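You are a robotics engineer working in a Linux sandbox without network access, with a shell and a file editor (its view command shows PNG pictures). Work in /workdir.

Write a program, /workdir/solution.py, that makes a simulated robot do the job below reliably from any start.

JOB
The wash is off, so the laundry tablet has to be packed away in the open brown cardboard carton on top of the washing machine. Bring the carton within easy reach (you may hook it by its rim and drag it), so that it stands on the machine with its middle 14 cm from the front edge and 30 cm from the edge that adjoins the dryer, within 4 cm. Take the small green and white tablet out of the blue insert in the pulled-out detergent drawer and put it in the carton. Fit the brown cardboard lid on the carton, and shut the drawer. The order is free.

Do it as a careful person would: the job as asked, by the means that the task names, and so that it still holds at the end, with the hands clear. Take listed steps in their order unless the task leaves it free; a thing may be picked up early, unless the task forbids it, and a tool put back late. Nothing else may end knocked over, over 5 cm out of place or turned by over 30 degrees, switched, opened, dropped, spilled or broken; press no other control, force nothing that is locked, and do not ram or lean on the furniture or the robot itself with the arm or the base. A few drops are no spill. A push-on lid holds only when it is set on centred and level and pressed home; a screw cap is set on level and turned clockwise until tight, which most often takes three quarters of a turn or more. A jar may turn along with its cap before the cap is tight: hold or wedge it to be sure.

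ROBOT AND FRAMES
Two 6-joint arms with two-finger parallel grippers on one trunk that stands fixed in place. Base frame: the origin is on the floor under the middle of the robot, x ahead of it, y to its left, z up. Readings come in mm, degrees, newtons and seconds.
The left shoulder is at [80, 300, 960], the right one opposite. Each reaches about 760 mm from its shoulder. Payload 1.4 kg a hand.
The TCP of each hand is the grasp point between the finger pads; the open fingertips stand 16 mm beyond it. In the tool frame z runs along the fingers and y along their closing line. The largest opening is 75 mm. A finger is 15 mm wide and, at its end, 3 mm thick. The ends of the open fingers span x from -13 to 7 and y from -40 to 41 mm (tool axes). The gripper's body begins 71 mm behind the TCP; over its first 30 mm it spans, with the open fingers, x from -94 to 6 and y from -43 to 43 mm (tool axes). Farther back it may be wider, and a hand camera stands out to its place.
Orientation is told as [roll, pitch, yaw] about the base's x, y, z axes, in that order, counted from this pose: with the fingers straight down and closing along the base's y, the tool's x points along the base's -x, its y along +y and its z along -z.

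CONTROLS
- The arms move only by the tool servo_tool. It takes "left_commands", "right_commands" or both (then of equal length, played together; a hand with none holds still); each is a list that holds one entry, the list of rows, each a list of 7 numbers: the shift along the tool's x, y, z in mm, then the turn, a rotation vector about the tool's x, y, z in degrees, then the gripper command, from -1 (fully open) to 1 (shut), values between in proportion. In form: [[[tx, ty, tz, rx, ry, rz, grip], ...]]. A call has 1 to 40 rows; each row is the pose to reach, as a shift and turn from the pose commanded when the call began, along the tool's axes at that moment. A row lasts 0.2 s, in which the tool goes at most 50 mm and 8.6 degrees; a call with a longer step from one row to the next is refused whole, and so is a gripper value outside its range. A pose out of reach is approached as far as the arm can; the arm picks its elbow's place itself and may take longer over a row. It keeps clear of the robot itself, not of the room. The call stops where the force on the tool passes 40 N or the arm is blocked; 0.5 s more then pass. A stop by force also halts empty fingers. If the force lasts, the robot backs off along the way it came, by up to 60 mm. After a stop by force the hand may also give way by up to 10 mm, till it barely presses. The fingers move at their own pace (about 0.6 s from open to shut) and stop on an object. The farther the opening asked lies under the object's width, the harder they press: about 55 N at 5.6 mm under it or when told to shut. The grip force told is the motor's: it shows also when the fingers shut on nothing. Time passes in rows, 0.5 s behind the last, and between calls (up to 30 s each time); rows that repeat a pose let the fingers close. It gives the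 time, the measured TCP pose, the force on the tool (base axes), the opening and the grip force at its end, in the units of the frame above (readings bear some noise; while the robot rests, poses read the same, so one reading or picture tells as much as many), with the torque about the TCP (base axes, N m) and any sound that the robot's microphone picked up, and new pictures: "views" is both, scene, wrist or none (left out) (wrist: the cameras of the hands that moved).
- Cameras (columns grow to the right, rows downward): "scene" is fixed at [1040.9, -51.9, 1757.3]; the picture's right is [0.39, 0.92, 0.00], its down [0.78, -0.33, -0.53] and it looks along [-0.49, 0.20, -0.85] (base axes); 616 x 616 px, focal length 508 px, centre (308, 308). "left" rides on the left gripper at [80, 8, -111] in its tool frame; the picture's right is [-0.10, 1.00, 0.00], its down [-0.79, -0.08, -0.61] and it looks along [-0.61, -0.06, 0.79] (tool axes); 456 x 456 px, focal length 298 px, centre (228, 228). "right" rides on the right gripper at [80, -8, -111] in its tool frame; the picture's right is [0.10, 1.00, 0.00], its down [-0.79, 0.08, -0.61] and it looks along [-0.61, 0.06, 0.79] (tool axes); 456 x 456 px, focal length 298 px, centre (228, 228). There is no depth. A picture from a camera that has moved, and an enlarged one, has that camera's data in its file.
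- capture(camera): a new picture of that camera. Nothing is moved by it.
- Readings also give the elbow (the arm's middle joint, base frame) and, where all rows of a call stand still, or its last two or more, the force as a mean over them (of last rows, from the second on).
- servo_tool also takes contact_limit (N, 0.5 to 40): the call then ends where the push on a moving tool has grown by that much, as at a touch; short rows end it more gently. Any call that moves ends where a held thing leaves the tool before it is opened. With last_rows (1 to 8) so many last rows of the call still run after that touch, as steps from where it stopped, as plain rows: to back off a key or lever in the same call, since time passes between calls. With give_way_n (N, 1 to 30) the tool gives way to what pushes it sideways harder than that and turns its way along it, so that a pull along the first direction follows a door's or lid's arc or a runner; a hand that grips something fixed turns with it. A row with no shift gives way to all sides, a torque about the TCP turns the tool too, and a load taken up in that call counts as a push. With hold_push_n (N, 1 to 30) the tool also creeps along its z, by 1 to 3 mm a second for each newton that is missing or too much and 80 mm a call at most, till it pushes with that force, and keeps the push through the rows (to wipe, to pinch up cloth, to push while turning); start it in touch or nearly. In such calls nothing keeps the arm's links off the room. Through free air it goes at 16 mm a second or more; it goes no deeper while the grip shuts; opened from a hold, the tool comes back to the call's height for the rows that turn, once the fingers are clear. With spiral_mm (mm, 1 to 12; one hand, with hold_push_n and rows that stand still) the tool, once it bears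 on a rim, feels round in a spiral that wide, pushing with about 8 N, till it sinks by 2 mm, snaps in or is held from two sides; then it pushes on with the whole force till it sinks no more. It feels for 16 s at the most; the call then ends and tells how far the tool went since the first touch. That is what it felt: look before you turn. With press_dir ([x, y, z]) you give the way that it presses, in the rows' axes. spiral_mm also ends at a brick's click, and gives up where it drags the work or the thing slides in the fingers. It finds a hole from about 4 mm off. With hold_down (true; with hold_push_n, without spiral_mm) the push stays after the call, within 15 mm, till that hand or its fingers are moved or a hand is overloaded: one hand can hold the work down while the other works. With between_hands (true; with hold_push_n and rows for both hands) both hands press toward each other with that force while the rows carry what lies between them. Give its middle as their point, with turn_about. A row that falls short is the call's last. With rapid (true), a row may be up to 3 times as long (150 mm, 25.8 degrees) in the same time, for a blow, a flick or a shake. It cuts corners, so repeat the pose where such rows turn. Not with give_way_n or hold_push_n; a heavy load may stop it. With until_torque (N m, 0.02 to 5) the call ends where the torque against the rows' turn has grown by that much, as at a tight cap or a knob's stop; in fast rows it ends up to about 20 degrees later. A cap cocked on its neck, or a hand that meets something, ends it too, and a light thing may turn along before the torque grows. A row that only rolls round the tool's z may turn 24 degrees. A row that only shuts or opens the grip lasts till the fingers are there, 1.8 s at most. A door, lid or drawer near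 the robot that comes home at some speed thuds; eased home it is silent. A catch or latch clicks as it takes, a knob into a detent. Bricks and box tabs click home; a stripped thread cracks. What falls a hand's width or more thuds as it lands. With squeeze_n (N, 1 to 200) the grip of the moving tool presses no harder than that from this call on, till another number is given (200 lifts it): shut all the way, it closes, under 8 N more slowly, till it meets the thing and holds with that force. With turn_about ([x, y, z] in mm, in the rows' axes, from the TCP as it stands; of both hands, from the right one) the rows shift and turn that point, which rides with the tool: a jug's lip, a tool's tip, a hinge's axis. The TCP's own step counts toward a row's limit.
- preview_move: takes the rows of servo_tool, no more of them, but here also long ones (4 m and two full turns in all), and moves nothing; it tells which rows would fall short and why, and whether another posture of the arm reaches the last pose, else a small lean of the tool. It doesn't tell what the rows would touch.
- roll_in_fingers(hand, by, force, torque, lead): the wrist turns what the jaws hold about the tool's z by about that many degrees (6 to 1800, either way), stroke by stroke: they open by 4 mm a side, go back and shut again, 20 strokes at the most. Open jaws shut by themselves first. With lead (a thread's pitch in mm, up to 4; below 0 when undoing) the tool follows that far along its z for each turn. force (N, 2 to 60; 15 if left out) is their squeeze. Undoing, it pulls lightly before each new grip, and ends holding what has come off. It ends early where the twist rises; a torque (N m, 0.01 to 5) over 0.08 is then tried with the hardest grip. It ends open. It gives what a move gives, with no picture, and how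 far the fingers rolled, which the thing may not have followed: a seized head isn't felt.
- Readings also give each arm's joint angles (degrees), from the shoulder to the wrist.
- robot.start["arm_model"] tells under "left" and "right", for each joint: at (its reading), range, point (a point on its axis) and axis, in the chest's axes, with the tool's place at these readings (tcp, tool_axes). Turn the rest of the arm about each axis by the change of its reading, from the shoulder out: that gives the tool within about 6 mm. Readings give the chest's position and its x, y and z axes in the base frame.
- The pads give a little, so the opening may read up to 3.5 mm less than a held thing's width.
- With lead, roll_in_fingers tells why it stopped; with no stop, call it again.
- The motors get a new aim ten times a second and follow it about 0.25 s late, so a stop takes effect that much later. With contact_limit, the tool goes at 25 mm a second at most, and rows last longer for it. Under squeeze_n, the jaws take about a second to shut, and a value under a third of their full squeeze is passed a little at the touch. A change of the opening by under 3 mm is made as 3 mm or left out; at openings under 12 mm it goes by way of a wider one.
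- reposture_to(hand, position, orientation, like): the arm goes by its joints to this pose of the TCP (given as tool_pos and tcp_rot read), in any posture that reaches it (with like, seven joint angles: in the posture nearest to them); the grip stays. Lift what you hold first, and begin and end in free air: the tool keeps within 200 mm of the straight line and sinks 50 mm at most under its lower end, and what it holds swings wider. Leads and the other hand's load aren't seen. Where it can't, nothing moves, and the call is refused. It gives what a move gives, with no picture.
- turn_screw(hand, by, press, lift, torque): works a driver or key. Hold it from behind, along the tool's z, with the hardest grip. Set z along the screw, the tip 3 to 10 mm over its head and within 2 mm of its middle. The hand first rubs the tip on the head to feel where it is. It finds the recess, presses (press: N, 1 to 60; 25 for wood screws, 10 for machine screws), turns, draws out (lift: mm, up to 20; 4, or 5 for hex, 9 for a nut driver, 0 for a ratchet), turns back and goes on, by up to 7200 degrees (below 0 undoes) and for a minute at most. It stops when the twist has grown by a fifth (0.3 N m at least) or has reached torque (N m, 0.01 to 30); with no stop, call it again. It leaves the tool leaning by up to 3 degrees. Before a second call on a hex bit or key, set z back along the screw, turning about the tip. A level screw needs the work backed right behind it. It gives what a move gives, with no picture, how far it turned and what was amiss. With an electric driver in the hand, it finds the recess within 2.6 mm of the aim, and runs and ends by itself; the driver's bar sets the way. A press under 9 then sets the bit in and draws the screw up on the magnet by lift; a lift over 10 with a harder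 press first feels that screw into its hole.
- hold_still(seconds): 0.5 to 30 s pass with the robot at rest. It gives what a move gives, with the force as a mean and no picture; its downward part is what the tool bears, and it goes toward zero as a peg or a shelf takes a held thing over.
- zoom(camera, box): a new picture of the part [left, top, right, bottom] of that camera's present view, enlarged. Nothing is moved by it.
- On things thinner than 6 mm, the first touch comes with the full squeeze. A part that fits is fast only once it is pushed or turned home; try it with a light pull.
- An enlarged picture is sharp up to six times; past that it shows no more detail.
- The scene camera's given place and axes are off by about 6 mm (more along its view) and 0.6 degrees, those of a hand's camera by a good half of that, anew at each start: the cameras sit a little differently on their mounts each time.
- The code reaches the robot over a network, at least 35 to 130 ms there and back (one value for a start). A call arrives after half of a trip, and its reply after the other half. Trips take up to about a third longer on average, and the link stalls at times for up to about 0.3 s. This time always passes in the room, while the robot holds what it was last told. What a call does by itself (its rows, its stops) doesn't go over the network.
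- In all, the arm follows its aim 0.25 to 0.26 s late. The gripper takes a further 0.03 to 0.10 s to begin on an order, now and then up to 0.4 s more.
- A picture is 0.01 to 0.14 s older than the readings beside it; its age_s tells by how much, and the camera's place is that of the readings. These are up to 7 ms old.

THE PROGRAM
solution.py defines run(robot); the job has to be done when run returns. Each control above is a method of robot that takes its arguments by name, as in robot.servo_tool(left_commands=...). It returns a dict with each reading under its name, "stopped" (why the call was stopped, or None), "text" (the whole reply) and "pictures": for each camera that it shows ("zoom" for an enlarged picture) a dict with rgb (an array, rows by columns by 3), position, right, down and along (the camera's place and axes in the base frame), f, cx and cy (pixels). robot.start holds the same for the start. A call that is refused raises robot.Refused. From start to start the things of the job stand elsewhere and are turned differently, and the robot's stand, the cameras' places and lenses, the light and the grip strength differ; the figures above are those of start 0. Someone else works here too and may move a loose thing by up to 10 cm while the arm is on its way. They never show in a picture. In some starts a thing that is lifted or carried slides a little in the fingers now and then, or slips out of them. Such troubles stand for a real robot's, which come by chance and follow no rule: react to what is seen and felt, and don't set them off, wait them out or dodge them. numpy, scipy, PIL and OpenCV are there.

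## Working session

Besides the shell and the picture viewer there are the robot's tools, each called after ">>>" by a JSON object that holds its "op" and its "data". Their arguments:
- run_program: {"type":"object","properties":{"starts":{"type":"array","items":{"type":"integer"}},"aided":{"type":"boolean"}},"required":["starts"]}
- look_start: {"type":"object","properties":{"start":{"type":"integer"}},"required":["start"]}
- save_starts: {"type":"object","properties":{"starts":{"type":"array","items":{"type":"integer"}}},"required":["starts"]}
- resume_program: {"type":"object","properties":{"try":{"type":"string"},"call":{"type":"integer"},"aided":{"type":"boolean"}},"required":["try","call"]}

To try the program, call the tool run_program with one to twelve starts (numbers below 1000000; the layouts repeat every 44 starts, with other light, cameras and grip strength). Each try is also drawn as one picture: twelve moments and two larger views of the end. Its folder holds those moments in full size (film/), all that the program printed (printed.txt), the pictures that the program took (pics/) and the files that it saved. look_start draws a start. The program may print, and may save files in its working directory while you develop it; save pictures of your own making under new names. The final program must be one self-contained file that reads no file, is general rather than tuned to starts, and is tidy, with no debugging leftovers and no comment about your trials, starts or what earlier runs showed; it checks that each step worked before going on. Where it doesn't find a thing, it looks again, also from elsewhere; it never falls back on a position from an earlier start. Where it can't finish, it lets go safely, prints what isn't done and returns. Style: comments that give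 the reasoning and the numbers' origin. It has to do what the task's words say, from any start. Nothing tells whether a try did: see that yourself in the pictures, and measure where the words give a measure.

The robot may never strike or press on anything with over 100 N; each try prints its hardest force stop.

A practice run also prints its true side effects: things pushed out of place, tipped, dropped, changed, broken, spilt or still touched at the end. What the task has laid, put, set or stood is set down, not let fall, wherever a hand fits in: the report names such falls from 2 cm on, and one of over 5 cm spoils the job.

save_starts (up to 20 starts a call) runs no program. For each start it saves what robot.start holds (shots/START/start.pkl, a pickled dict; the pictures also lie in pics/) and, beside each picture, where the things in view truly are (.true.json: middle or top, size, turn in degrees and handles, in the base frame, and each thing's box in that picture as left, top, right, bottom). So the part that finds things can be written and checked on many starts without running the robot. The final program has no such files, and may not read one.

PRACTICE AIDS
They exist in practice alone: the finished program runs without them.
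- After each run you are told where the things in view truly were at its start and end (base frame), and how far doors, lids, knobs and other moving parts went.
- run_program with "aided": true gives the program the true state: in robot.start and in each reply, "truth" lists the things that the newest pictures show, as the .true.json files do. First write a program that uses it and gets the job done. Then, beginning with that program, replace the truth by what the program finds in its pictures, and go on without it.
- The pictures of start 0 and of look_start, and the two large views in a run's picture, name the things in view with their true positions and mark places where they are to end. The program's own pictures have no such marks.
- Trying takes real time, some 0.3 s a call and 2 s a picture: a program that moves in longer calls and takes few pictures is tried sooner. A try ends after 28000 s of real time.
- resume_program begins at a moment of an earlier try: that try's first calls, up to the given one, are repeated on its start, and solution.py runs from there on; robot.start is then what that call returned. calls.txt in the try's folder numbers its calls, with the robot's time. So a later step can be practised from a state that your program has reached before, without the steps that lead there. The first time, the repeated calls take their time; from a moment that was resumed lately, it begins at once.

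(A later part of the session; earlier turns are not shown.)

```bash
cd /workdir; cat src/60_plan.py
```

```text
# ---------------------------------------------------------------- planning

# A plan for one hand: its cost, the arm, and the tool's poses in their order.
Plan = namedtuple("Plan", "cost arm poses")
NO_PLAN = Plan(np.inf, None, None)

WALL_GAP = 50.0                             # opening round the carton's wall: 24 mm a side
LID_GAP = 62.0                              # and round the lid's edge: 18 mm a side
LID_BITE = 19.0                             # how far the fingertips reach in under and over the lid
OVERHANG = 30.0                             # of the lid as it is laid on: the finger stays outside
NUDGE_GAP = 16.0                            # two tips, one over the other, can't both miss a skirt
STAND_OFF = 32.0                            # a push starts this far from the skirt
NEAR_GOAL = 22.0                            # leaves 18 of the 40 mm for the errors of measuring


def cheapest(arm, paths, cost):
    if not cost.size:
        return NO_PLAN
    best = np.unravel_index(np.argmin(cost), cost.shape)
    return Plan(cost[best], arm, paths[best])


def best_of(plans):
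    return min(plans, key=lambda plan: plan.cost, default=NO_PLAN)


def backed(tools, back, up):
    return shift(z=up) @ tools @ shift(z=-back)


def tip_at(spots, axes, inset=0.0):
    """Tool poses that put the point inset mm behind the fingertips on the spots."""
    return moved(spots) @ axes @ shift(z=inset - TIP)


def wall_grasps():
    """Pinches of the carton's walls in its frame, the TCP 13 mm under the rim, and their costs."""
    side, along, slant, roll = combinations((0, 90, 180, 270), np.linspace(-1, 1, 9), np.arange(21, 160, 6), (0, 180))
    length, width = (np.where(side % 180, CARTON[1 - i], CARTON[i]) / 2 for i in (0, 1))
    grasps = (turn("z", side) @ shift(along * (length - 24), width - CARD / 2, CARTON[2] / 2 - 13)
              @ pointing(0, slant, roll))
    room = hand_room(grasps, hollow(np.eye(4), CARTON, CARD), WALL_GAP)
    cost = tight(room - 6, 12) + 2 * along ** 2 + np.abs(slant - 90) / 25
    return grasps[np.isfinite(cost)], cost[np.isfinite(cost)]


def lid_grasps():
    """Pinches of the lid's edge in its frame: the grasps, the way out through that edge, and costs."""
    edge, along, slant, roll = combinations((0, 90, 180, 270), (-1, -0.7, -0.35, 0, 0.35, 0.7, 1),
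                                            np.arange(-45, 46, 15), (-90, 90))
    depth, length = (np.where(edge % 180, LID[1 - i], LID[i]) / 2 for i in (0, 1))
    frame = turn("z", edge)
    grasps = frame @ shift(depth, along * (length - 14)) @ pointing(180 + slant, 0, roll) @ shift(z=LID_BITE - TIP)
    out = frame[:, :3, 0].round()
    room = hand_room(askew(0 * out, OVERHANG * out) @ grasps, hollow(np.eye(4), CARTON, CARD), WIDEST)
    cost = (tight(room - 5, 6) + tight(hand_room(grasps, [(np.eye(4), LID)], LID[2], FINGERS) - 12, 10)
            + (slant / 20) ** 2 + 4 * along ** 2)
    good = np.isfinite(cost)
    return grasps[good], out[good], cost[good]


def lid_fittings(out):
    """The four ways (..., 4, stages, 4, 4) to lay on the lid held toward out, in the carton's frame.

    It leans to one side by more than the skirt's height and comes down 14 mm beyond that wall.
    It is drawn 8 mm past the touch, which pulls the carton square, and levelled while the pull
    goes on, so that the other skirt passes its wall.  The far skirt lies on the rim throughout.
    """
    lean, beyond, lift = np.array([(25, 14, 50), (25, 14, 7), (25, -8, 7), (0, -22, 1)]).T[..., None]
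    out = out[..., None, None, :] * np.array([1, 1, -1, -1])[:, None, None]
    side = np.cross([0, 0, 1], out) * np.array([1, -1, 1, -1])[:, None, None]
    lids = askew(10 * out + lean * side, OVERHANG * out + beyond * side)
    return shift(z=lift[:, 0]) @ lids @ turn("z", np.array([[0], [0], [180], [180]]))


class Planner:
    """Searches hand poses and places for the things.  It moves nothing."""

    def __init__(self, scene, arms):
        self.scene, self.arms = scene, list(arms.values())
        self.wall_grasps, self.lid_grasps = wall_grasps(), lid_grasps()

    def on_machine(self, x, y, height, yaw):
        """Upright poses at places in the machine's frame; the yaw counts in the base frame."""
        x, y = np.broadcast_arrays(x, y)
        return standing(*placed(self.scene.machine, np.stack([x, y, 0 * x + height], -1)).T, yaw)

    def rest(self, arm):
        """Folded poses clear of the work, those first that hide the least of it from the camera."""
        scene = self.scene
        swing, shoulder, elbow = combinations(np.arange(-100, 101, 20.0), (-50, -30, -10), (105, 130))
        joints = np.stack([swing, shoulder, elbow, 0 * swing + 70, 0 * swing, 0 * swing], -1)
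        x, y, z = combinations(np.linspace(LEFT - 40, RIGHT - 40, 9), np.linspace(-40, BACK - 20, 9), (TOP - 40, RIM))
        work = placed(scene.machine, np.stack([x, y, z], -1))
        centres, radii = arm_balls(arm.hand, joints, WIDEST)
        apart = (norm(centres[:, :, None] - work) - radii[:, None]).min((1, 2))
        cost = (200 * scene.hidden(centres, radii, work) + np.abs(swing) / 25 + tight(apart, 200)
                + tight(arm.clearance(joints, scene.blocks(arm), WIDEST) - 25, 30))
        return arm_frames(arm.hand, joints[np.argsort(cost)[:np.isfinite(cost).sum()]])[3]

    # -- sliding and dragging

    def slide(self, way):
        """A shut fingertip on the lid, which is to go a way: its poses from pressing to lifting."""
        scene = self.scene
        x, y = combinations(np.linspace(-1, 1, 5) * (LID[0] / 2 - 22), np.linspace(-1, 1, 5) * (LID[1] / 2 - 20))
        borne = np.array([scene.footing(way[[0, len(way) // 2, -1]], LID, load).min() for load in zip(x, y)])
        spot, aside, dip, roll = combinations(np.flatnonzero(borne > 15), (-25, 0, 25), (78, 65, 52, 40, 31, 24), (0, 90, -90))
        spots = np.swapaxes(placed(way, np.stack([x, y, 0 * x + LID[2] / 2], -1)[spot]), 0, 1)
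        cost = (np.hypot(x, y)[spot] / 12 + tight(borne[spot] - 15, 25) + ((78 - dip) / 14) ** 2
                + np.abs(aside) / 25 + np.abs(roll) / 45)
        plans = []
        for arm in self.arms:
            axes = pointing(bearing(arm.hand, spots[:, len(way) // 2]) + aside, dip, roll)
            touch = tip_at(spots, axes[:, None])
            paths = np.concatenate([shift(z=30) @ touch[:, :1], touch, shift(z=30) @ touch[:, -1:]], 1)
            above = hand_room(touch[:, 0], [(way[0], LID)], 0, FINGER_ENDS)
            blocks = scene.blocks(arm, lid=False, carton=not scene.covered)
            plans.append(cheapest(arm, paths, cost + tight(above - 4, 10)
                                  + arm.rate(paths[:, ::2], blocks, 0, 12, skip=FINGER_ENDS)))
        return best_of(plans)

    def drag(self, way):
        """A pinch of the carton's wall that takes it a way: its poses from above it to above it."""
        grasps, cost = self.wall_grasps
        held = way @ grasps[:, None]
        paths = np.concatenate([backed(held[:, :1], 55, 12), held, backed(held[:, -1:], 55, 12)], 1)
        return best_of(cheapest(arm, paths, cost + arm.rate(paths[:, ::2], self.scene.blocks(arm, carton=False),
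                                                            WALL_GAP, 12)) for arm in self.arms)

    # -- the tablet

    def peek(self, point):
        """A pose from which a hand's camera looks down on a point, as steeply as the arm allows."""
        plans = []
        for arm in self.arms:
            back, aside, height, dip, roll = combinations(np.arange(0, 201, 40), (-60, 0, 60), (170, 230, 290),
                                                          np.arange(30, 121, 15), (0, 60, -60, 100, -100))
            frame = moved(point) @ turn("z", bearing(arm.hand, point))
            tools = frame @ shift(-back, aside, height) @ pointing(0, dip, roll) @ moved(-HAND_CAMERA[:3, 3])
            sight = placed(inverse(tools @ HAND_CAMERA), [point])[:, 0]
            off_axis = np.degrees(np.arccos(sight[:, 2] / norm(sight)))
            # The fingers fill the lower part of the picture.
            cost = 40 * np.hypot(back, aside) / height + tight(27 - off_axis, 12) + height / 100 + 20 * (sight[:, 1] > 0)
            tools, cost = tools[np.isfinite(cost), None], cost[np.isfinite(cost)]
            plans.append(cheapest(arm, tools, cost + arm.rate(tools, self.scene.blocks(arm), WIDEST, 25)))
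        return best_of(plans)

    def pick_tablet(self, arm):
        """Above the tablet and round it, the tips 2 mm over the floor; with the width taken and the play."""
        scene = self.scene
        way, skew, dip, lean = combinations((0, 90, 180, 270), (-24, -12, 0, 12, 24), np.arange(40, 115, 6), (-12, 0, 12))
        grasps = scene.tablet @ pointing(way + skew, dip) @ turn("x", lean) @ shift(z=7 - TIP)
        paths = np.stack([backed(grasps, 30, 35), backed(grasps, 12, 14), grasps], 1)
        cost = (skew / 12) ** 2 + (lean / 6) ** 2 + ((dip - 90) / 20) ** 2
        floor = scene.tablet[2, 3] - TABLET[2] / 2
        # The floor that the tablet lies on is meant to be neared, so the blocks end below it.
        blocks = [(pose @ shift(z=-12) if abs(pose[2, 3] + size[2] / 2 - floor) < 4 else pose, size)
                  for pose, size in scene.blocks(arm)]
        options = []
        for across, play in itertools.product((0, 1), (26, 20, 15)):
            chosen = way % 180 == 90 * (1 - across)
            rating = arm.rate(paths[chosen], blocks, TABLET[across] + play, 2) + (26 - play) ** 2 / 20
            options.append((cheapest(arm, paths[chosen], cost[chosen] + rating), TABLET[across], play))
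        return min(options, key=lambda option: option[0].cost)

    def put_tablet(self, arm, carton, gap, margin=0.0):
        """From above the rim down to the carton's floor."""
        x, y, aside, dip, roll, flatter = combinations(
            np.linspace(-56, 56, 5), (-24, 0, 24), (-25, 0, 25), (52, 58, 65, 74, 84), (0, 45, -45, 90, -90), (0, 1))
        spots = placed(carton, np.stack([x, y, 0 * x + CARD + 18 - CARTON[2] / 2], -1))
        heading = bearing(arm.hand, spots) + aside
        up = np.array([1, 0.65, 0.35, 0])[:, None]
        paths = np.swapaxes(moved(spots) @ turn("z", heading) @ shift(-35 * flatter * up, 0, 114 * up)
                            @ pointing(0, dip - 14 * flatter * up, roll) @ shift(z=7 - TIP), 0, 1)
        cost = arm.rate(paths, [], gap, 0, margin) + np.hypot(x, y) / 30 + np.abs(roll) / 45 + flatter
        able = np.isfinite(cost)
        paths, cost = paths[able], cost[able]
        cost += tight(hand_room(paths, hollow(carton, CARTON, CARD)[:4], gap).min(-1) - 8 - margin, 15)
        paths, cost = paths[np.argsort(cost)[:40]], np.sort(cost)[:40]
        blocks = self.scene.blocks(arm, carton=False)
        return cheapest(arm, paths, cost + arm.rate(paths, blocks, gap, 10, skip=FINGER_ENDS))

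    def packing_way(self, pickers):
        """A way for the carton to a place near its goal where the tablet can be set down in it."""
        scene = self.scene
        x, y, twist = combinations(GOAL[0] + np.arange(-224, 161, 32), GOAL[1] + np.arange(-64, 241, 32),
                                   (0, -30, 30, -60, 60))
        places = self.on_machine(x, y, TOP + CARTON[2] / 2, yaw_of(scene.carton) + twist)
        reach = np.min([norm(places[:, :2, 3] - arm_base(arm.hand)[:2]) for arm, _ in pickers], 0)
        cost = (np.minimum(scene.off_goal(places), 60) / 6 + scene.off_goal(places) / 60 + np.abs(twist) / 15
                + norm(places[:, :2, 3] - scene.carton[:2, 3]) / 60 + tight(640 - reach, 90)
                + tight(scene.footing(places, CARTON) - 40, 20)
                + tight(footprint_gap(places, CARTON, scene.lid, LID) - 15, 15))
        for i in np.argsort(cost)[:min(80, np.isfinite(cost).sum())]:
            way = scene.way(scene.carton, places[i], CARTON, (scene.lid, LID))
            if (way is not None and any(self.put_tablet(arm, places[i], gap, 4).cost < 25 for arm, gap in pickers)
                    and np.isfinite(self.drag(way[:6]).cost)):
                return way
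        return None

    def clearing_way(self):
        """A way for the lid to the machine's front left, where it leaves the carton room."""
        scene = self.scene
        x, y = combinations(np.arange(-60, 41, 20.0), np.arange(170, 300, 20.0))
        places = self.on_machine(x, y, TOP + LID[2] / 2, yaw_of(scene.lid))
        cost = x / 4 + y / 8 + tight(scene.footing(places, LID) - 35, 20)
        for i in np.argsort(cost)[:np.isfinite(cost).sum()]:
            if norm(places[i, :2, 3] - scene.lid[:2, 3]) < 30:
                break
            way = scene.way(scene.lid, places[i], LID, (scene.carton, CARTON))
            if way is not None and np.isfinite(self.slide(way[:6]).cost):
                return way
        return None

    # -- the drawer

    def push_drawer(self):
        """A shut fingertip on the panel, beside or over the handle: before it, on it, and home."""
        scene = self.scene
        spot, aside, dip, roll = combinations(range(3), np.arange(-70, 71, 10), np.arange(0, 71, 10), np.arange(-90, 91, 30))
        x, z = np.array([(-64, 790), (0, 801), (64, 790)])[spot].T
        axes = pointing(90 + aside, dip, roll)
        home = scene.machine @ tip_at(np.stack([x, 0 * x + PANEL_FACE + DRAWER_TRAVEL, z], -1), axes)
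        back = np.array([scene.drawer_out + 30, scene.drawer_out, scene.drawer_out / 2, 0])
        paths = moved(-back[:, None] * scene.machine[:3, 1]) @ home[:, None]
        # A push across the fingers bends the soft wrist, so they should point along the runners.
        cost = 40 * (1 - axes[:, 1, 2]) + np.abs(x) / 40 + np.abs(roll) / 90
        cost += tight(hand_room(home, scene.drawer_blocks(0)[1:], 0) - 3, 8)
        cost += tight(hand_room(home, scene.blocks(self.arms[0], drawer=False)[:1], 0, FINGER_ENDS) - 6, 15)
        paths, cost = paths[np.isfinite(cost)], cost[np.isfinite(cost)]
        return best_of(cheapest(arm, paths, cost + arm.rate(paths, scene.blocks(arm, drawer=False), 0, 6, skip=FINGER_ENDS))
                       for arm in self.arms)

    # -- the lid

    def lid_picks(self, arm, lids, margin):
        """For each place of the lid and each grasp: the poses before it, on it and lifted, and a cost."""
        grasps, _, cost = self.lid_grasps
        dips = np.array([3.0, 12.0])
        tools = shift(z=3) @ lids[:, None, None] @ grasps[:, None] @ turn("x", np.outer(grasps[:, 2, 1], dips))
        paths = np.stack([tools @ shift(z=-45), tools, shift(z=45) @ tools], -3)
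        rating = np.full(tools.shape[:3], np.inf)
        over = self.scene.inset((tools @ shift(z=TIP))[..., :3, 3]) < -8
        rating[over] = arm.rate(paths[over], self.scene.blocks(arm, lid=False, carton=False), LID_GAP, 3 + margin, margin)
        rating += dips / 4
        best = np.argmin(rating, -1)
        return np.take_along_axis(paths, best[..., None, None, None, None], 2)[:, :, 0], rating.min(-1) + cost

    def nudge(self, carton, lid, out, length):
        """Fingertips that push the lid's skirt on one side in by a length: before it, on it, and done."""
        along, aside, dip, roll = combinations((-0.25, 0, 0.25), np.arange(-105, 106, 15), (4, 12, 22, 34, 48, 62), (-90, 90))
        cost = 60 * along ** 2 + (aside / 25) ** 2 + (dip / 18) ** 2
        # A lid that is turned on the carton is pushed toward the end that stands out.
        along = np.clip(along - 0.15 * wrapped(yaw_of(lid) - yaw_of(carton), 180), -0.7, 0.7)
        inward = -carton[:3, :3] @ out
        lid = lid @ turn("z", 180 * (lid[:3, 0] @ carton[:3, 0] < 0))
        spots = placed(lid, (out + along[:, None] * np.cross([0, 0, 1], out)) * LID / 2)
        axes = pointing(np.degrees(np.arctan2(inward[1], inward[0])) + aside, dip, roll)
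        # Fingers that come from the side or from above touch with their flanks.
        touch = tip_at(spots - np.outer(10 * (1 - axes[:, :3, 2] @ inward), inward), axes)
        paths = moved(np.outer((-STAND_OFF, 0, length), inward)) @ touch[:, None]
        cost += tight(hand_room(touch, [(lid, LID), (carton, CARTON)], NUDGE_GAP, FINGER_ENDS) - 5, 10)
        paths, cost = paths[np.isfinite(cost)], cost[np.isfinite(cost)]
        return best_of(cheapest(arm, paths, cost + arm.rate(paths, self.scene.blocks(arm, carton=False, lid=False),
                                                            NUDGE_GAP, 14)) for arm in self.arms)

    def lay_lid(self, arm, grasp, carton):
        """The lid's poses while it is laid on, so that it can be pushed home; None if there are none."""
        grasps, outs, _ = self.lid_grasps
        best, least = None, np.inf
        for lids in carton @ lid_fittings(outs[grasp]):
            cost = arm.rate((lids @ grasps[grasp])[None], self.scene.blocks(arm, carton=False, lid=False), LID[2], 6)[0]
            if cost < least:
                # The lid overhangs toward out, and at first also toward the side that it leans to.
                first, last = (inverse(carton) @ lids[[0, -1]])[:, :3, 3] * [1, 1, 0]
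                side = ((first - last) / norm(first - last)).round()
                out = np.cross([0, 0, 1], side) * np.sign(np.cross([0, 0, 1], side) @ last)
                after = carton @ moved(-18 * side - 8 * out)
                home, spare = (self.nudge(after, after @ askew(SKIRT * way, OVERHANG * way), way, OVERHANG).cost
                               for way in (out, side))
                cost += home + min(spare / 2, 8) + self.scene.off_goal(after) / 4
            if cost < least:
                best, least = lids, cost
        return best

    def lid_plans(self):
        """Where lid and carton should stand for one grasp to take the lid up and put it on.

        Yields the pick and the two places, the cheapest first; a place is None where the thing
        can stay.  Places yet to be reached get wider margins, since they are reached only roughly.
        """
        scene = self.scene
        grasps, outs, _ = self.lid_grasps
        x, y = np.hstack([combinations(np.arange(-50, 151, 20.0), np.arange(124, 185, 10.0)),
                          combinations(np.arange(-77, -20, 10.0), np.arange(190, 460, 30.0))])
        lids = self.on_machine(x, y, TOP + LID[2] / 2, yaw_of(scene.lid))
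        lids = np.concatenate([[scene.lid], lids[scene.footing(lids, LID) >= 23]])
        lid_cost = 20 + norm(lids[:, :2, 3] - scene.lid[:2, 3]) / 60 + tight(scene.footing(lids, LID) - 21, 20)
        lid_cost[0] = tight(scene.footing(scene.lid, LID) - 4, 1)
        ring = [(0, 0)] + [(r * np.cos(a), r * np.sin(a)) for r in (15, 70) for a in np.radians(np.arange(0, 360, 60))]
        spot, twist = combinations(range(len(ring)), np.arange(-90, 90, 15.0))
        cartons = self.on_machine(*(GOAL + np.array(ring)[spot]).T, TOP + CARTON[2] / 2, yaw_of(scene.carton) + twist)
        cartons = np.concatenate([[scene.carton], cartons])
        off = scene.off_goal(cartons)
        carton_cost = (np.append(0, 20 + np.abs(twist) / 8) + off / 4 + 45 * (off > NEAR_GOAL)
                       + tight(scene.footing(cartons, CARTON) - 40, 10))
        apart = footprint_gap(lids[:, None], LID, cartons, CARTON) - 12
        apart[0, 0] += 8
        base = lid_cost[:, None] + carton_cost + tight(apart, 10)

        options = []
        for arm in self.arms:
            picks, pick_cost = (np.concatenate(parts) for parts in
                                zip(self.lid_picks(arm, lids[:1], 0), self.lid_picks(arm, lids[1:], 4)))
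            useful = np.argsort(pick_cost.min(0))[:min(70, np.isfinite(pick_cost).any(0).sum())]
            if not len(useful):
                continue
            paths = cartons[:, None, None, None] @ lid_fittings(outs[useful])[:, :, (0, 1, 3)] @ grasps[useful, None, None]
            slack = np.append(0, np.full(len(cartons) - 1, 6))[:, None, None]
            fit_cost = arm.rate(paths, scene.blocks(arm)[:1], LID[2], 8, slack).min(-1)
            total = pick_cost[:, None, useful] + fit_cost
            for i, j in np.argwhere(np.isfinite(base + total.min(-1))):
                g = useful[np.argmin(total[i, j])]
                options.append((Plan(base[i, j] + total[i, j].min(), arm, picks[i, g]), g, i, j))
        for pick, g, i, j in sorted(options, key=lambda option: option[0].cost):
            yield pick, g, lids[i] if i else None, cartons[j] if j else None
```

```bash
cd /workdir; cat src/70_job.py
```

```text
# ---------------------------------------------------------------- the job

CARD_SQUEEZE, LID_SQUEEZE, TABLET_SQUEEZE = 15.0, 22.0, 20.0    # N; gentle, yet well over the weights
# How far a fingertip is commanded into the lid; the soft arm presses with about 0.7 N for each mm.
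SLIDE_DEPTH, HOME_DEPTH = 12.0, 16.0
DRAWER_PUSH = 34.0                          # N; a catch takes 25 at the most, the joints' friction 8
MOST_STEPS, MOST_SETBACKS = 16, 5          # the job needs about 8 steps when all goes well


def within_reach(plan, what):
    if not np.isfinite(plan.cost):
        raise Setback(f"neither hand can reach {what}")
    return plan


class Job:
    """Looks, picks the step that is due, does it, and looks again, till nothing is left."""

    def __init__(self, robot):
        self.link = Link(robot)
        self.arms = {hand: Arm(self.link, hand) for hand in HANDS}
        self.scene = Scene(self.link, self.arms)
        self.planner = Planner(self.scene, self.arms)
        self.rests, self.stance = {}, 0
        self.ready = self.pressed = False
        self.slide_depth, self.last_side = SLIDE_DEPTH, np.zeros(3)

    # -- deciding

    def next_step(self):
        """The step that is due, with its arguments; None when the job is done."""
        scene = self.scene
        if not scene.packed:
            return (self.seek_tablet,) if scene.tablet is None else self.packing_step()
        if scene.drawer_out:
            return self.shut_drawer, within_reach(self.planner.push_drawer(), "the drawer")
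        return self.closing_step() if scene.covered else self.covering_step()

    def as_far_as_can(self, action, way, plan_for):
        """A step for the whole way, else for its first part; the rest follows with a new grip."""
        for end in () if way is None else (len(way), 8, 6, 4):
            plan = plan_for(way[:end])
            if np.isfinite(plan.cost):
                return action, plan, way[:end]
        return None

    def carton_step(self, way):
        return self.as_far_as_can(self.drag_carton, way, self.planner.drag)

    def lid_step(self, way):
        return self.as_far_as_can(self.slide_lid, way, self.planner.slide)

    def packing_step(self):
        scene, planner = self.scene, self.planner
        picks = [pick for pick in map(planner.pick_tablet, self.arms.values()) if np.isfinite(pick[0].cost)]
        # A lid far out is fetched first, since the carton at its goal may bar the way to it.
        if min(norm(scene.lid[:2, 3] - arm_base(hand)[:2]) for hand in HANDS) > 620:
            step = self.lid_step(planner.clearing_way())
            if step:
                return step
        costs = [plan.cost + planner.put_tablet(plan.arm, scene.carton, width + 16).cost for plan, width, _ in picks]
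        if min(costs, default=np.inf) < np.inf:
            return (self.pack_tablet, *picks[np.argmin(costs)])
        step = picks and self.carton_step(planner.packing_way([(plan.arm, width + 16) for plan, width, _ in picks]))
        step = step or self.lid_step(planner.clearing_way())
        if not step:
            raise Setback("no way is found to bring tablet and carton together")
        return step

    def covering_step(self):
        scene = self.scene

        def carton_way(to, lid):
            return scene.way(scene.carton, to, CARTON, (lid, LID))

        def lid_way(to, carton):
            return scene.way(scene.lid, to, LID, (carton, CARTON))

        for pick, grasp, lid, carton in itertools.islice(self.planner.lid_plans(), 150):
            # Where both have to move, one goes first, past the other, which must then have a way too.
            step = None
            if lid is None and carton is None:
                step = self.put_lid_on, pick, grasp
            elif lid is not None and (carton is None or carton_way(carton, lid) is not None):
                step = self.lid_step(lid_way(lid, scene.carton))
            if not step and carton is not None and (lid is None or lid_way(lid, carton) is not None):
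                step = self.carton_step(carton_way(carton, scene.lid))
            if step and self.planner.lay_lid(pick.arm, grasp, scene.carton if carton is None else carton) is not None:
                return step
        raise Setback("no way is found to put the lid on")

    def closing_step(self):
        scene, planner = self.scene, self.planner
        if not scene.seated:
            return self.seating_step()
        if not self.pressed:
            return self.press_lid, within_reach(planner.slide((scene.carton @ SEAT)[None]), "the lid")
        off = scene.off_goal(scene.carton)
        step = self.shoving_step() if off > NEAR_GOAL else None
        if step is None and off > GOAL_TOLERANCE - 6:
            raise Setback("no way is found to bring the shut carton to its place")
        return step

    def seating_step(self):
        scene = self.scene
        offset = (inverse(scene.carton) @ scene.lid)[:3, 3]
        # Lying level on the rim, the lid has to go in from where it overhangs.
        sides = scene.low_sides() or [np.sign(offset[i]) * np.eye(3)[i] for i in (0, 1)]
        options = [(self.planner.nudge(scene.carton, scene.lid, side, max(side @ offset, 0) + 10), side) for side in sides]
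        # Two low sides take turns, since one may jam the other.
        plan, side = min(options, key=lambda option: option[0].cost + 100 * (option[1] @ self.last_side > 0))
        self.last_side = side
        return self.nudge_lid, within_reach(plan, "the lid's low side"), side

    def shoving_step(self):
        """The shut carton is pushed by a side where one can be reached, else slid by its lid."""
        scene, planner = self.scene, self.planner
        seat = scene.carton @ SEAT
        goal = planner.on_machine(*GOAL[:, None], seat[2, 3], yaw_of(seat))[0]
        miss = (inverse(seat) @ goal)[:2, 3]
        for i in np.argsort(-np.abs(miss)):
            side = -np.sign(miss[i]) * np.eye(3)[i]
            plan = planner.nudge(scene.carton, seat, side, abs(miss[i]))
            way = scene.way(seat, seat @ moved(-abs(miss[i]) * side), LID, None)
            if abs(miss[i]) > 13 and np.isfinite(plan.cost) and way is not None:
                return self.shove_carton, plan, side, goal
        return self.lid_step(scene.way(seat, goal, LID, None))

    # -- between the steps

    def stand_back(self):
        """Folds the arms away, out of the camera's sight; another stance gives it another view."""
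        for arm in self.arms.values():
            if arm.hand not in self.rests:
                self.rests[arm.hand] = self.planner.rest(arm)
            rest = self.rests[arm.hand][3 * self.stance % len(self.rests[arm.hand])]
            if norm(step_between(arm.aim, rest)) > 1:
                arm.travel(rest, self.scene.blocks(arm))

    def get_bearings(self):
        """The hands start low over the things; they rise by the shoulder alone before they swing."""
        scene = self.scene
        for arm in self.arms.values():
            joints = arm_joints(arm.hand, arm.aim)
            joints[1] = max(joints[1] - 14, -40)
            arm.glide(arm_frames(arm.hand, joints)[3], pace=25)
        if scene.locate():
            scene.sight_things(scene.overview)
            self.stand_back()
            self.ready = scene.locate()
        if not self.ready:
            raise Unseen("the machine with its open drawer isn't to be seen")

    @contextmanager
    def visit(self, arm, before, gap, leave):
        """Brings the hand before a thing and, whatever happens there, takes it away empty."""
        arm.grip(gap)
        arm.travel(before, self.scene.blocks(arm))
        try:
            yield
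        finally:
            if arm.gap != gap:
                arm.grip(gap)
            arm.glide(leave(arm.aim), pace=15)

    # -- the steps

    def seek_tablet(self):
        """Where the scene camera can't see the tablet, a hand's camera looks from above."""
        scene = self.scene
        hidden = scene.overview.on_level(scene.overview.pixels(scene.carton[:3, 3] + [0, 0, 70]), TOP)
        places = [scene.insert, scene.carton[:3, 3] - [0, 0, 30], hidden, scene.insert + 45 * scene.machine[:3, 1]]
        for place in places:
            plan = self.planner.peek(place)
            if np.isfinite(plan.cost):
                plan.arm.grip(WIDEST)
                plan.arm.travel(plan.poses[0], scene.blocks(plan.arm))
                scene.note_tablet(scene.sight_tablet(scene.hand_view(plan.arm)))
                if scene.tablet is not None:
                    return
        raise Unseen("the tablet isn't to be seen")

    def drag_carton(self, plan, way):
        arm, scene = plan.arm, self.scene
        before, on = plan.poses[:2]
        with self.visit(arm, before, WALL_GAP, lambda tool: backed(tool, 55, 14)):
            if not scene.carton_stands_still():
                raise Setback("the carton has been moved")
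            arm.settle(before)
            arm.reach(on)
            arm.grip(0, squeeze_n=CARD_SQUEEZE)
            held = way @ inverse(way[0]) @ arm.pose
            scene.carton = way[-1]
            arm.glide(*(arm.offset(pose) for pose in held), pace=14)
            arm.settle(held[-1], within=4)

    @contextmanager
    def pressing(self, plan, depth):
        """A fingertip bears on the lid, commanded so far into it; yields the commands for its way."""
        arm, scene = plan.arm, self.scene
        before, *touch, _ = plan.poses
        with self.visit(arm, before, 0, lambda tool: shift(z=depth + 34) @ tool):
            if not scene.lid_stands_still():
                raise Setback("the lid has been moved")
            arm.reach(shift(z=14) @ touch[0])
            commands = [shift(z=-depth) @ arm.offset(pose) for pose in touch]
            arm.glide(commands[0], pace=7)
            lead = arm.aim[:3, 3] - arm.pose[:3, 3]
            yield commands
            # The arm is still bent by the friction and would fling the lid on as the finger lifts.
            arm.glide(moved((arm.pose[:3, 3] + lead - arm.aim[:3, 3]) * [1, 1, 0]) @ arm.aim, pace=12)

    def slide_lid(self, plan, way):
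        """Slides the lid, and the carton if it is on that.  It lags, so the camera sees it home."""
        arm, scene = plan.arm, self.scene
        with self.pressing(plan, self.slide_depth) as commands:
            for _ in range(4):
                start, was = arm.pose[:3, 3], scene.lid[:3, 3]
                arm.glide(*commands, pace=12)
                step = (arm.pose[:3, 3] - start) * [1, 1, 0]
                if not scene.follow_lid(0.95 * step) or norm(scene.lid[:3, 3] - was) < 0.6 * norm(step) - 5:
                    self.slide_depth = min(self.slide_depth + 6, 30)       # the finger slipped
                    break
                miss = (way[-1, :3, 3] - scene.lid[:3, 3]) * [1, 1, 0]
                if not 5 < norm(miss) < 70:
                    break
                commands = [moved(miss) @ arm.aim]

    def push_side(self, plan, side, way_left, rise):
        """Pushes a side of the lid in, by strokes, till the camera sees no way left."""
        arm, scene = plan.arm, self.scene
        inward = -scene.carton[:3, :3] @ side
        with self.visit(arm, plan.poses[0], NUDGE_GAP, lambda tool: moved(-35 * inward) @ tool):
            if not scene.lid_stands_still():
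                raise Setback("the lid has been moved")
            arm.settle(plan.poses[0])
            # The fingertips may truly be 15 mm ahead of their reading, so the first stroke falls short.
            arm.glide(moved((STAND_OFF - 15) * inward) @ arm.aim, pace=8)
            stroke = way_left(inward)
            for _ in range(5):
                arm.glide(moved(stroke * inward + [0, 0, rise * stroke]) @ arm.aim, pace=8)
                stroke = way_left(inward) if scene.measure_covered([scene.carton]) else 0
                print("stroke", round(stroke), (inverse(scene.carton) @ scene.lid)[:3, 3].round(), round(tilt_of(scene.lid), 1))
                if stroke < 4:
                    break

    def nudge_lid(self, plan, side):
        """Pushes a low skirt in till the one opposite drops, or the carton goes along instead."""
        scene, start = self.scene, self.scene.carton
        level = not scene.low_sides()

        def way_left(inward):
            low = any(low @ side > 0 for low in scene.low_sides()) or (level and not scene.seated)
            if not low or displacement(scene.carton, start) > 12:
                return 0
            return max((scene.carton[:3, 3] - scene.lid[:3, 3]) @ inward, 0) + 8

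        # The skirt rises as it goes in; fingers that kept their height would jam it.
        self.push_side(plan, side, way_left, rise=0.2)

    def shove_carton(self, plan, side, goal):
        self.push_side(plan, side, lambda inward: min((goal[:3, 3] - self.scene.carton[:3, 3]) @ inward, 20), rise=0)

    def press_lid(self, plan):
        with self.pressing(plan, HOME_DEPTH):
            self.pressed = True

    @contextmanager
    def carrying(self, arm, poses, width, squeeze):
        """Takes a thing by the poses (before, on, lifted); if its step fails, it goes back the same way."""
        before, on, lifted = poses
        gap = arm.gap
        arm.reach(on)
        mark = len(arm.trail) - 1
        try:
            arm.grip(0, squeeze_n=squeeze)
            if abs(arm.opening - width) > 7:
                raise Setback("the fingers missed")
            arm.glide(arm.offset(lifted))
            yield
        except Setback:
            if arm.gap == 0 and (arm.opening > 8 or len(arm.trail) < mark + 3):
                arm.glide(*arm.trail[mark:][::-1], pace=30)
                arm.grip(gap)
                arm.glide(arm.offset(before))
            raise
        finally:
            arm.load = arm.load[:0]

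    def pack_tablet(self, plan, width, play):
        arm, scene = plan.arm, self.scene
        expected, scene.tablet = scene.tablet, None
        arm.grip(width + play)
        arm.travel(plan.poses[0], scene.blocks(arm))
        arm.settle(plan.poses[0])
        # The hand's camera shares the hand's error, so it tells best where the fingers must go.
        seen = scene.sight_tablet(scene.hand_view(arm))
        if seen is None or norm(seen[:3, 3] - expected[:3, 3]) > 28:
            raise Setback("the tablet isn't where it was")
        fix = moved(seen[:3, 3] - expected[:3, 3])
        print("hand fix", fix[:2, 3].round(1), wrapped(yaw_of(seen) - yaw_of(expected), 180).round())
        above, near, on = fix @ plan.poses
        arm.reach(above, near)
        with self.carrying(arm, (above, on, above), width, TABLET_SQUEEZE):
            arm.load = np.array([[0, 0, TIP - 7, 20.0]])
            entry, *down = fix @ self.planner.put_tablet(arm, scene.carton, width + 16).poses
            arm.travel(entry, scene.blocks(arm), pace=28)
            if not scene.carton_stands_still():
                raise Setback("the carton has been moved")
            arm.settle(entry)
            arm.reach(*down)
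            scene.packed = arm.opening > 8
            arm.grip(width + 14)
            arm.glide(*(arm.offset(pose) for pose in [*down[-2::-1], entry]), pace=12)

    def shut_drawer(self, plan):
        """Pushes the drawer in, and on till its catch is heard or the push is firm."""
        arm, scene = plan.arm, self.scene
        before, *_, home = plan.poses
        inward = scene.machine[:3, 1]
        with self.visit(arm, before, 0, lambda tool: moved(-45 * inward) @ arm.offset(arm.pose)):
            arm.settle(before)
            at_home = arm.offset(home)
            arm.glide(at_home, pace=9)
            for _ in range(16):
                # The soft arm swerves under the push, so half of that is taken out at each step.
                swerve = step_between(arm.pose, home)
                swerve[:3] -= (swerve[:3] @ inward) * inward
                reply = arm.glide(moved(6 * inward) @ nudged(arm.aim, swerve / 2), pace=5)
                short = (home[:3, 3] - arm.pose[:3, 3]) @ inward
                if norm(arm.force) > DRAWER_PUSH or ("heard" in reply and short < 20):
                    break
            print("drawer", short.round(1), arm.force.round(1), reply.get("heard"))
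            arm.glide(at_home)
            scene.drawer_out = 0 if short < 20 else short

    def put_lid_on(self, pick, grasp):
        arm, scene = pick.arm, self.scene
        grasps, outs, _ = self.planner.lid_grasps
        self.pressed = False
        arm.grip(LID_GAP)
        arm.travel(pick.poses[0], scene.blocks(arm))
        if not scene.lid_stands_still():
            raise Setback("the lid has been moved")
        arm.settle(pick.poses[0])
        with self.carrying(arm, pick.poses, LID[2], LID_SQUEEZE):
            lid = scene.measure(arm.pose @ inverse(grasps[grasp]), LID, (9, 9, 12, 6, 6, 5), [(scene.carton, CARTON)])
            if lid is None:
                raise Setback("the lid isn't to be seen in the hand")
            lids, held = self.hold_over_carton(arm, grasp, inverse(arm.pose) @ lid)
            _, down, drawn, level = lids @ inverse(held)
            arm.reach(shift(z=24) @ down)
            arm.glide(*(arm.offset(pose) for pose in (down, drawn, level)), pace=5)
            arm.grip(WIDEST)
            arm.glide(moved(50 * lids[-1, :3, :3] @ outs[grasp]) @ arm.aim, pace=8)
            scene.lid = lids[-1]

    def hold_over_carton(self, arm, grasp, held):
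        """Carries the lid to where the carton now is; gives its poses from there on, and that in the hand."""
        scene = self.scene
        x, y = combinations(np.linspace(-82, 82, 8), np.linspace(-52, 52, 6))
        for _ in range(3):
            lids = self.planner.lay_lid(arm, grasp, scene.carton)
            if lids is None:
                break
            # The load is taken thicker than it is, since the arm sags on its way.
            arm.load = np.insert(placed(held, np.stack([x, y, 0 * x], -1)), 3, 27, 1)
            arm.travel(shift(z=15) @ lids[0] @ inverse(held), scene.blocks(arm, lid=False), pace=25)
            arm.reach(lids[0] @ inverse(held))
            # The arm's error changes with its posture, so the lid is measured again where it counts.
            lid = scene.measure(arm.pose @ held, LID, (10, 10, 10, 4, 4, 4), behind=[(scene.carton, CARTON)])
            if lid is None or arm.opening < 8:
                raise Setback("the lid isn't to be seen over the carton")
            print("held change", step_between(arm.pose @ held, lid).round(1))
            held = inverse(arm.pose) @ lid
            if scene.carton_stands_still([(lid, LID)], within=7):
                return lids, held
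            scene.find_carton_under(lid)
        raise Setback("the carton has been moved out of the lid's reach")

    # -- all of it

    def advance(self):
        """Looks and does one step; tells whether there was one left."""
        scene = self.scene
        if not self.ready:
            self.get_bearings()
        self.stand_back()
        scene.survey()
        if not scene.covered:
            scene.find_tablet()
        step = self.next_step()
        if step is not None:
            action, *arguments = step
            action(*arguments)
        return step is not None

    def work(self):
        setbacks = 0
        for _ in range(MOST_STEPS):
            try:
                if not self.advance():
                    break
            except Setback as setback:
                print("Setback:", setback)
                setbacks += 1
                self.stance += isinstance(setback, Unseen)
                if setbacks == MOST_SETBACKS:
                    break
        else:
            self.stand_back()
        self.report()

    def report(self):
        scene = self.scene
        placed_well = scene.carton is not None and scene.off_goal(scene.carton) < GOAL_TOLERANCE
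        parts = (("the tablet isn't in the carton", scene.packed), ("the drawer isn't shut", not scene.drawer_out),
                 ("the lid isn't home", self.pressed and scene.seated), ("the carton isn't in its place", placed_well))
        missing = [words for words, done in parts if not done]
        print("Not done: " + "; ".join(missing) if missing else "Done.")


def run(robot):
    Job(robot).work()
```

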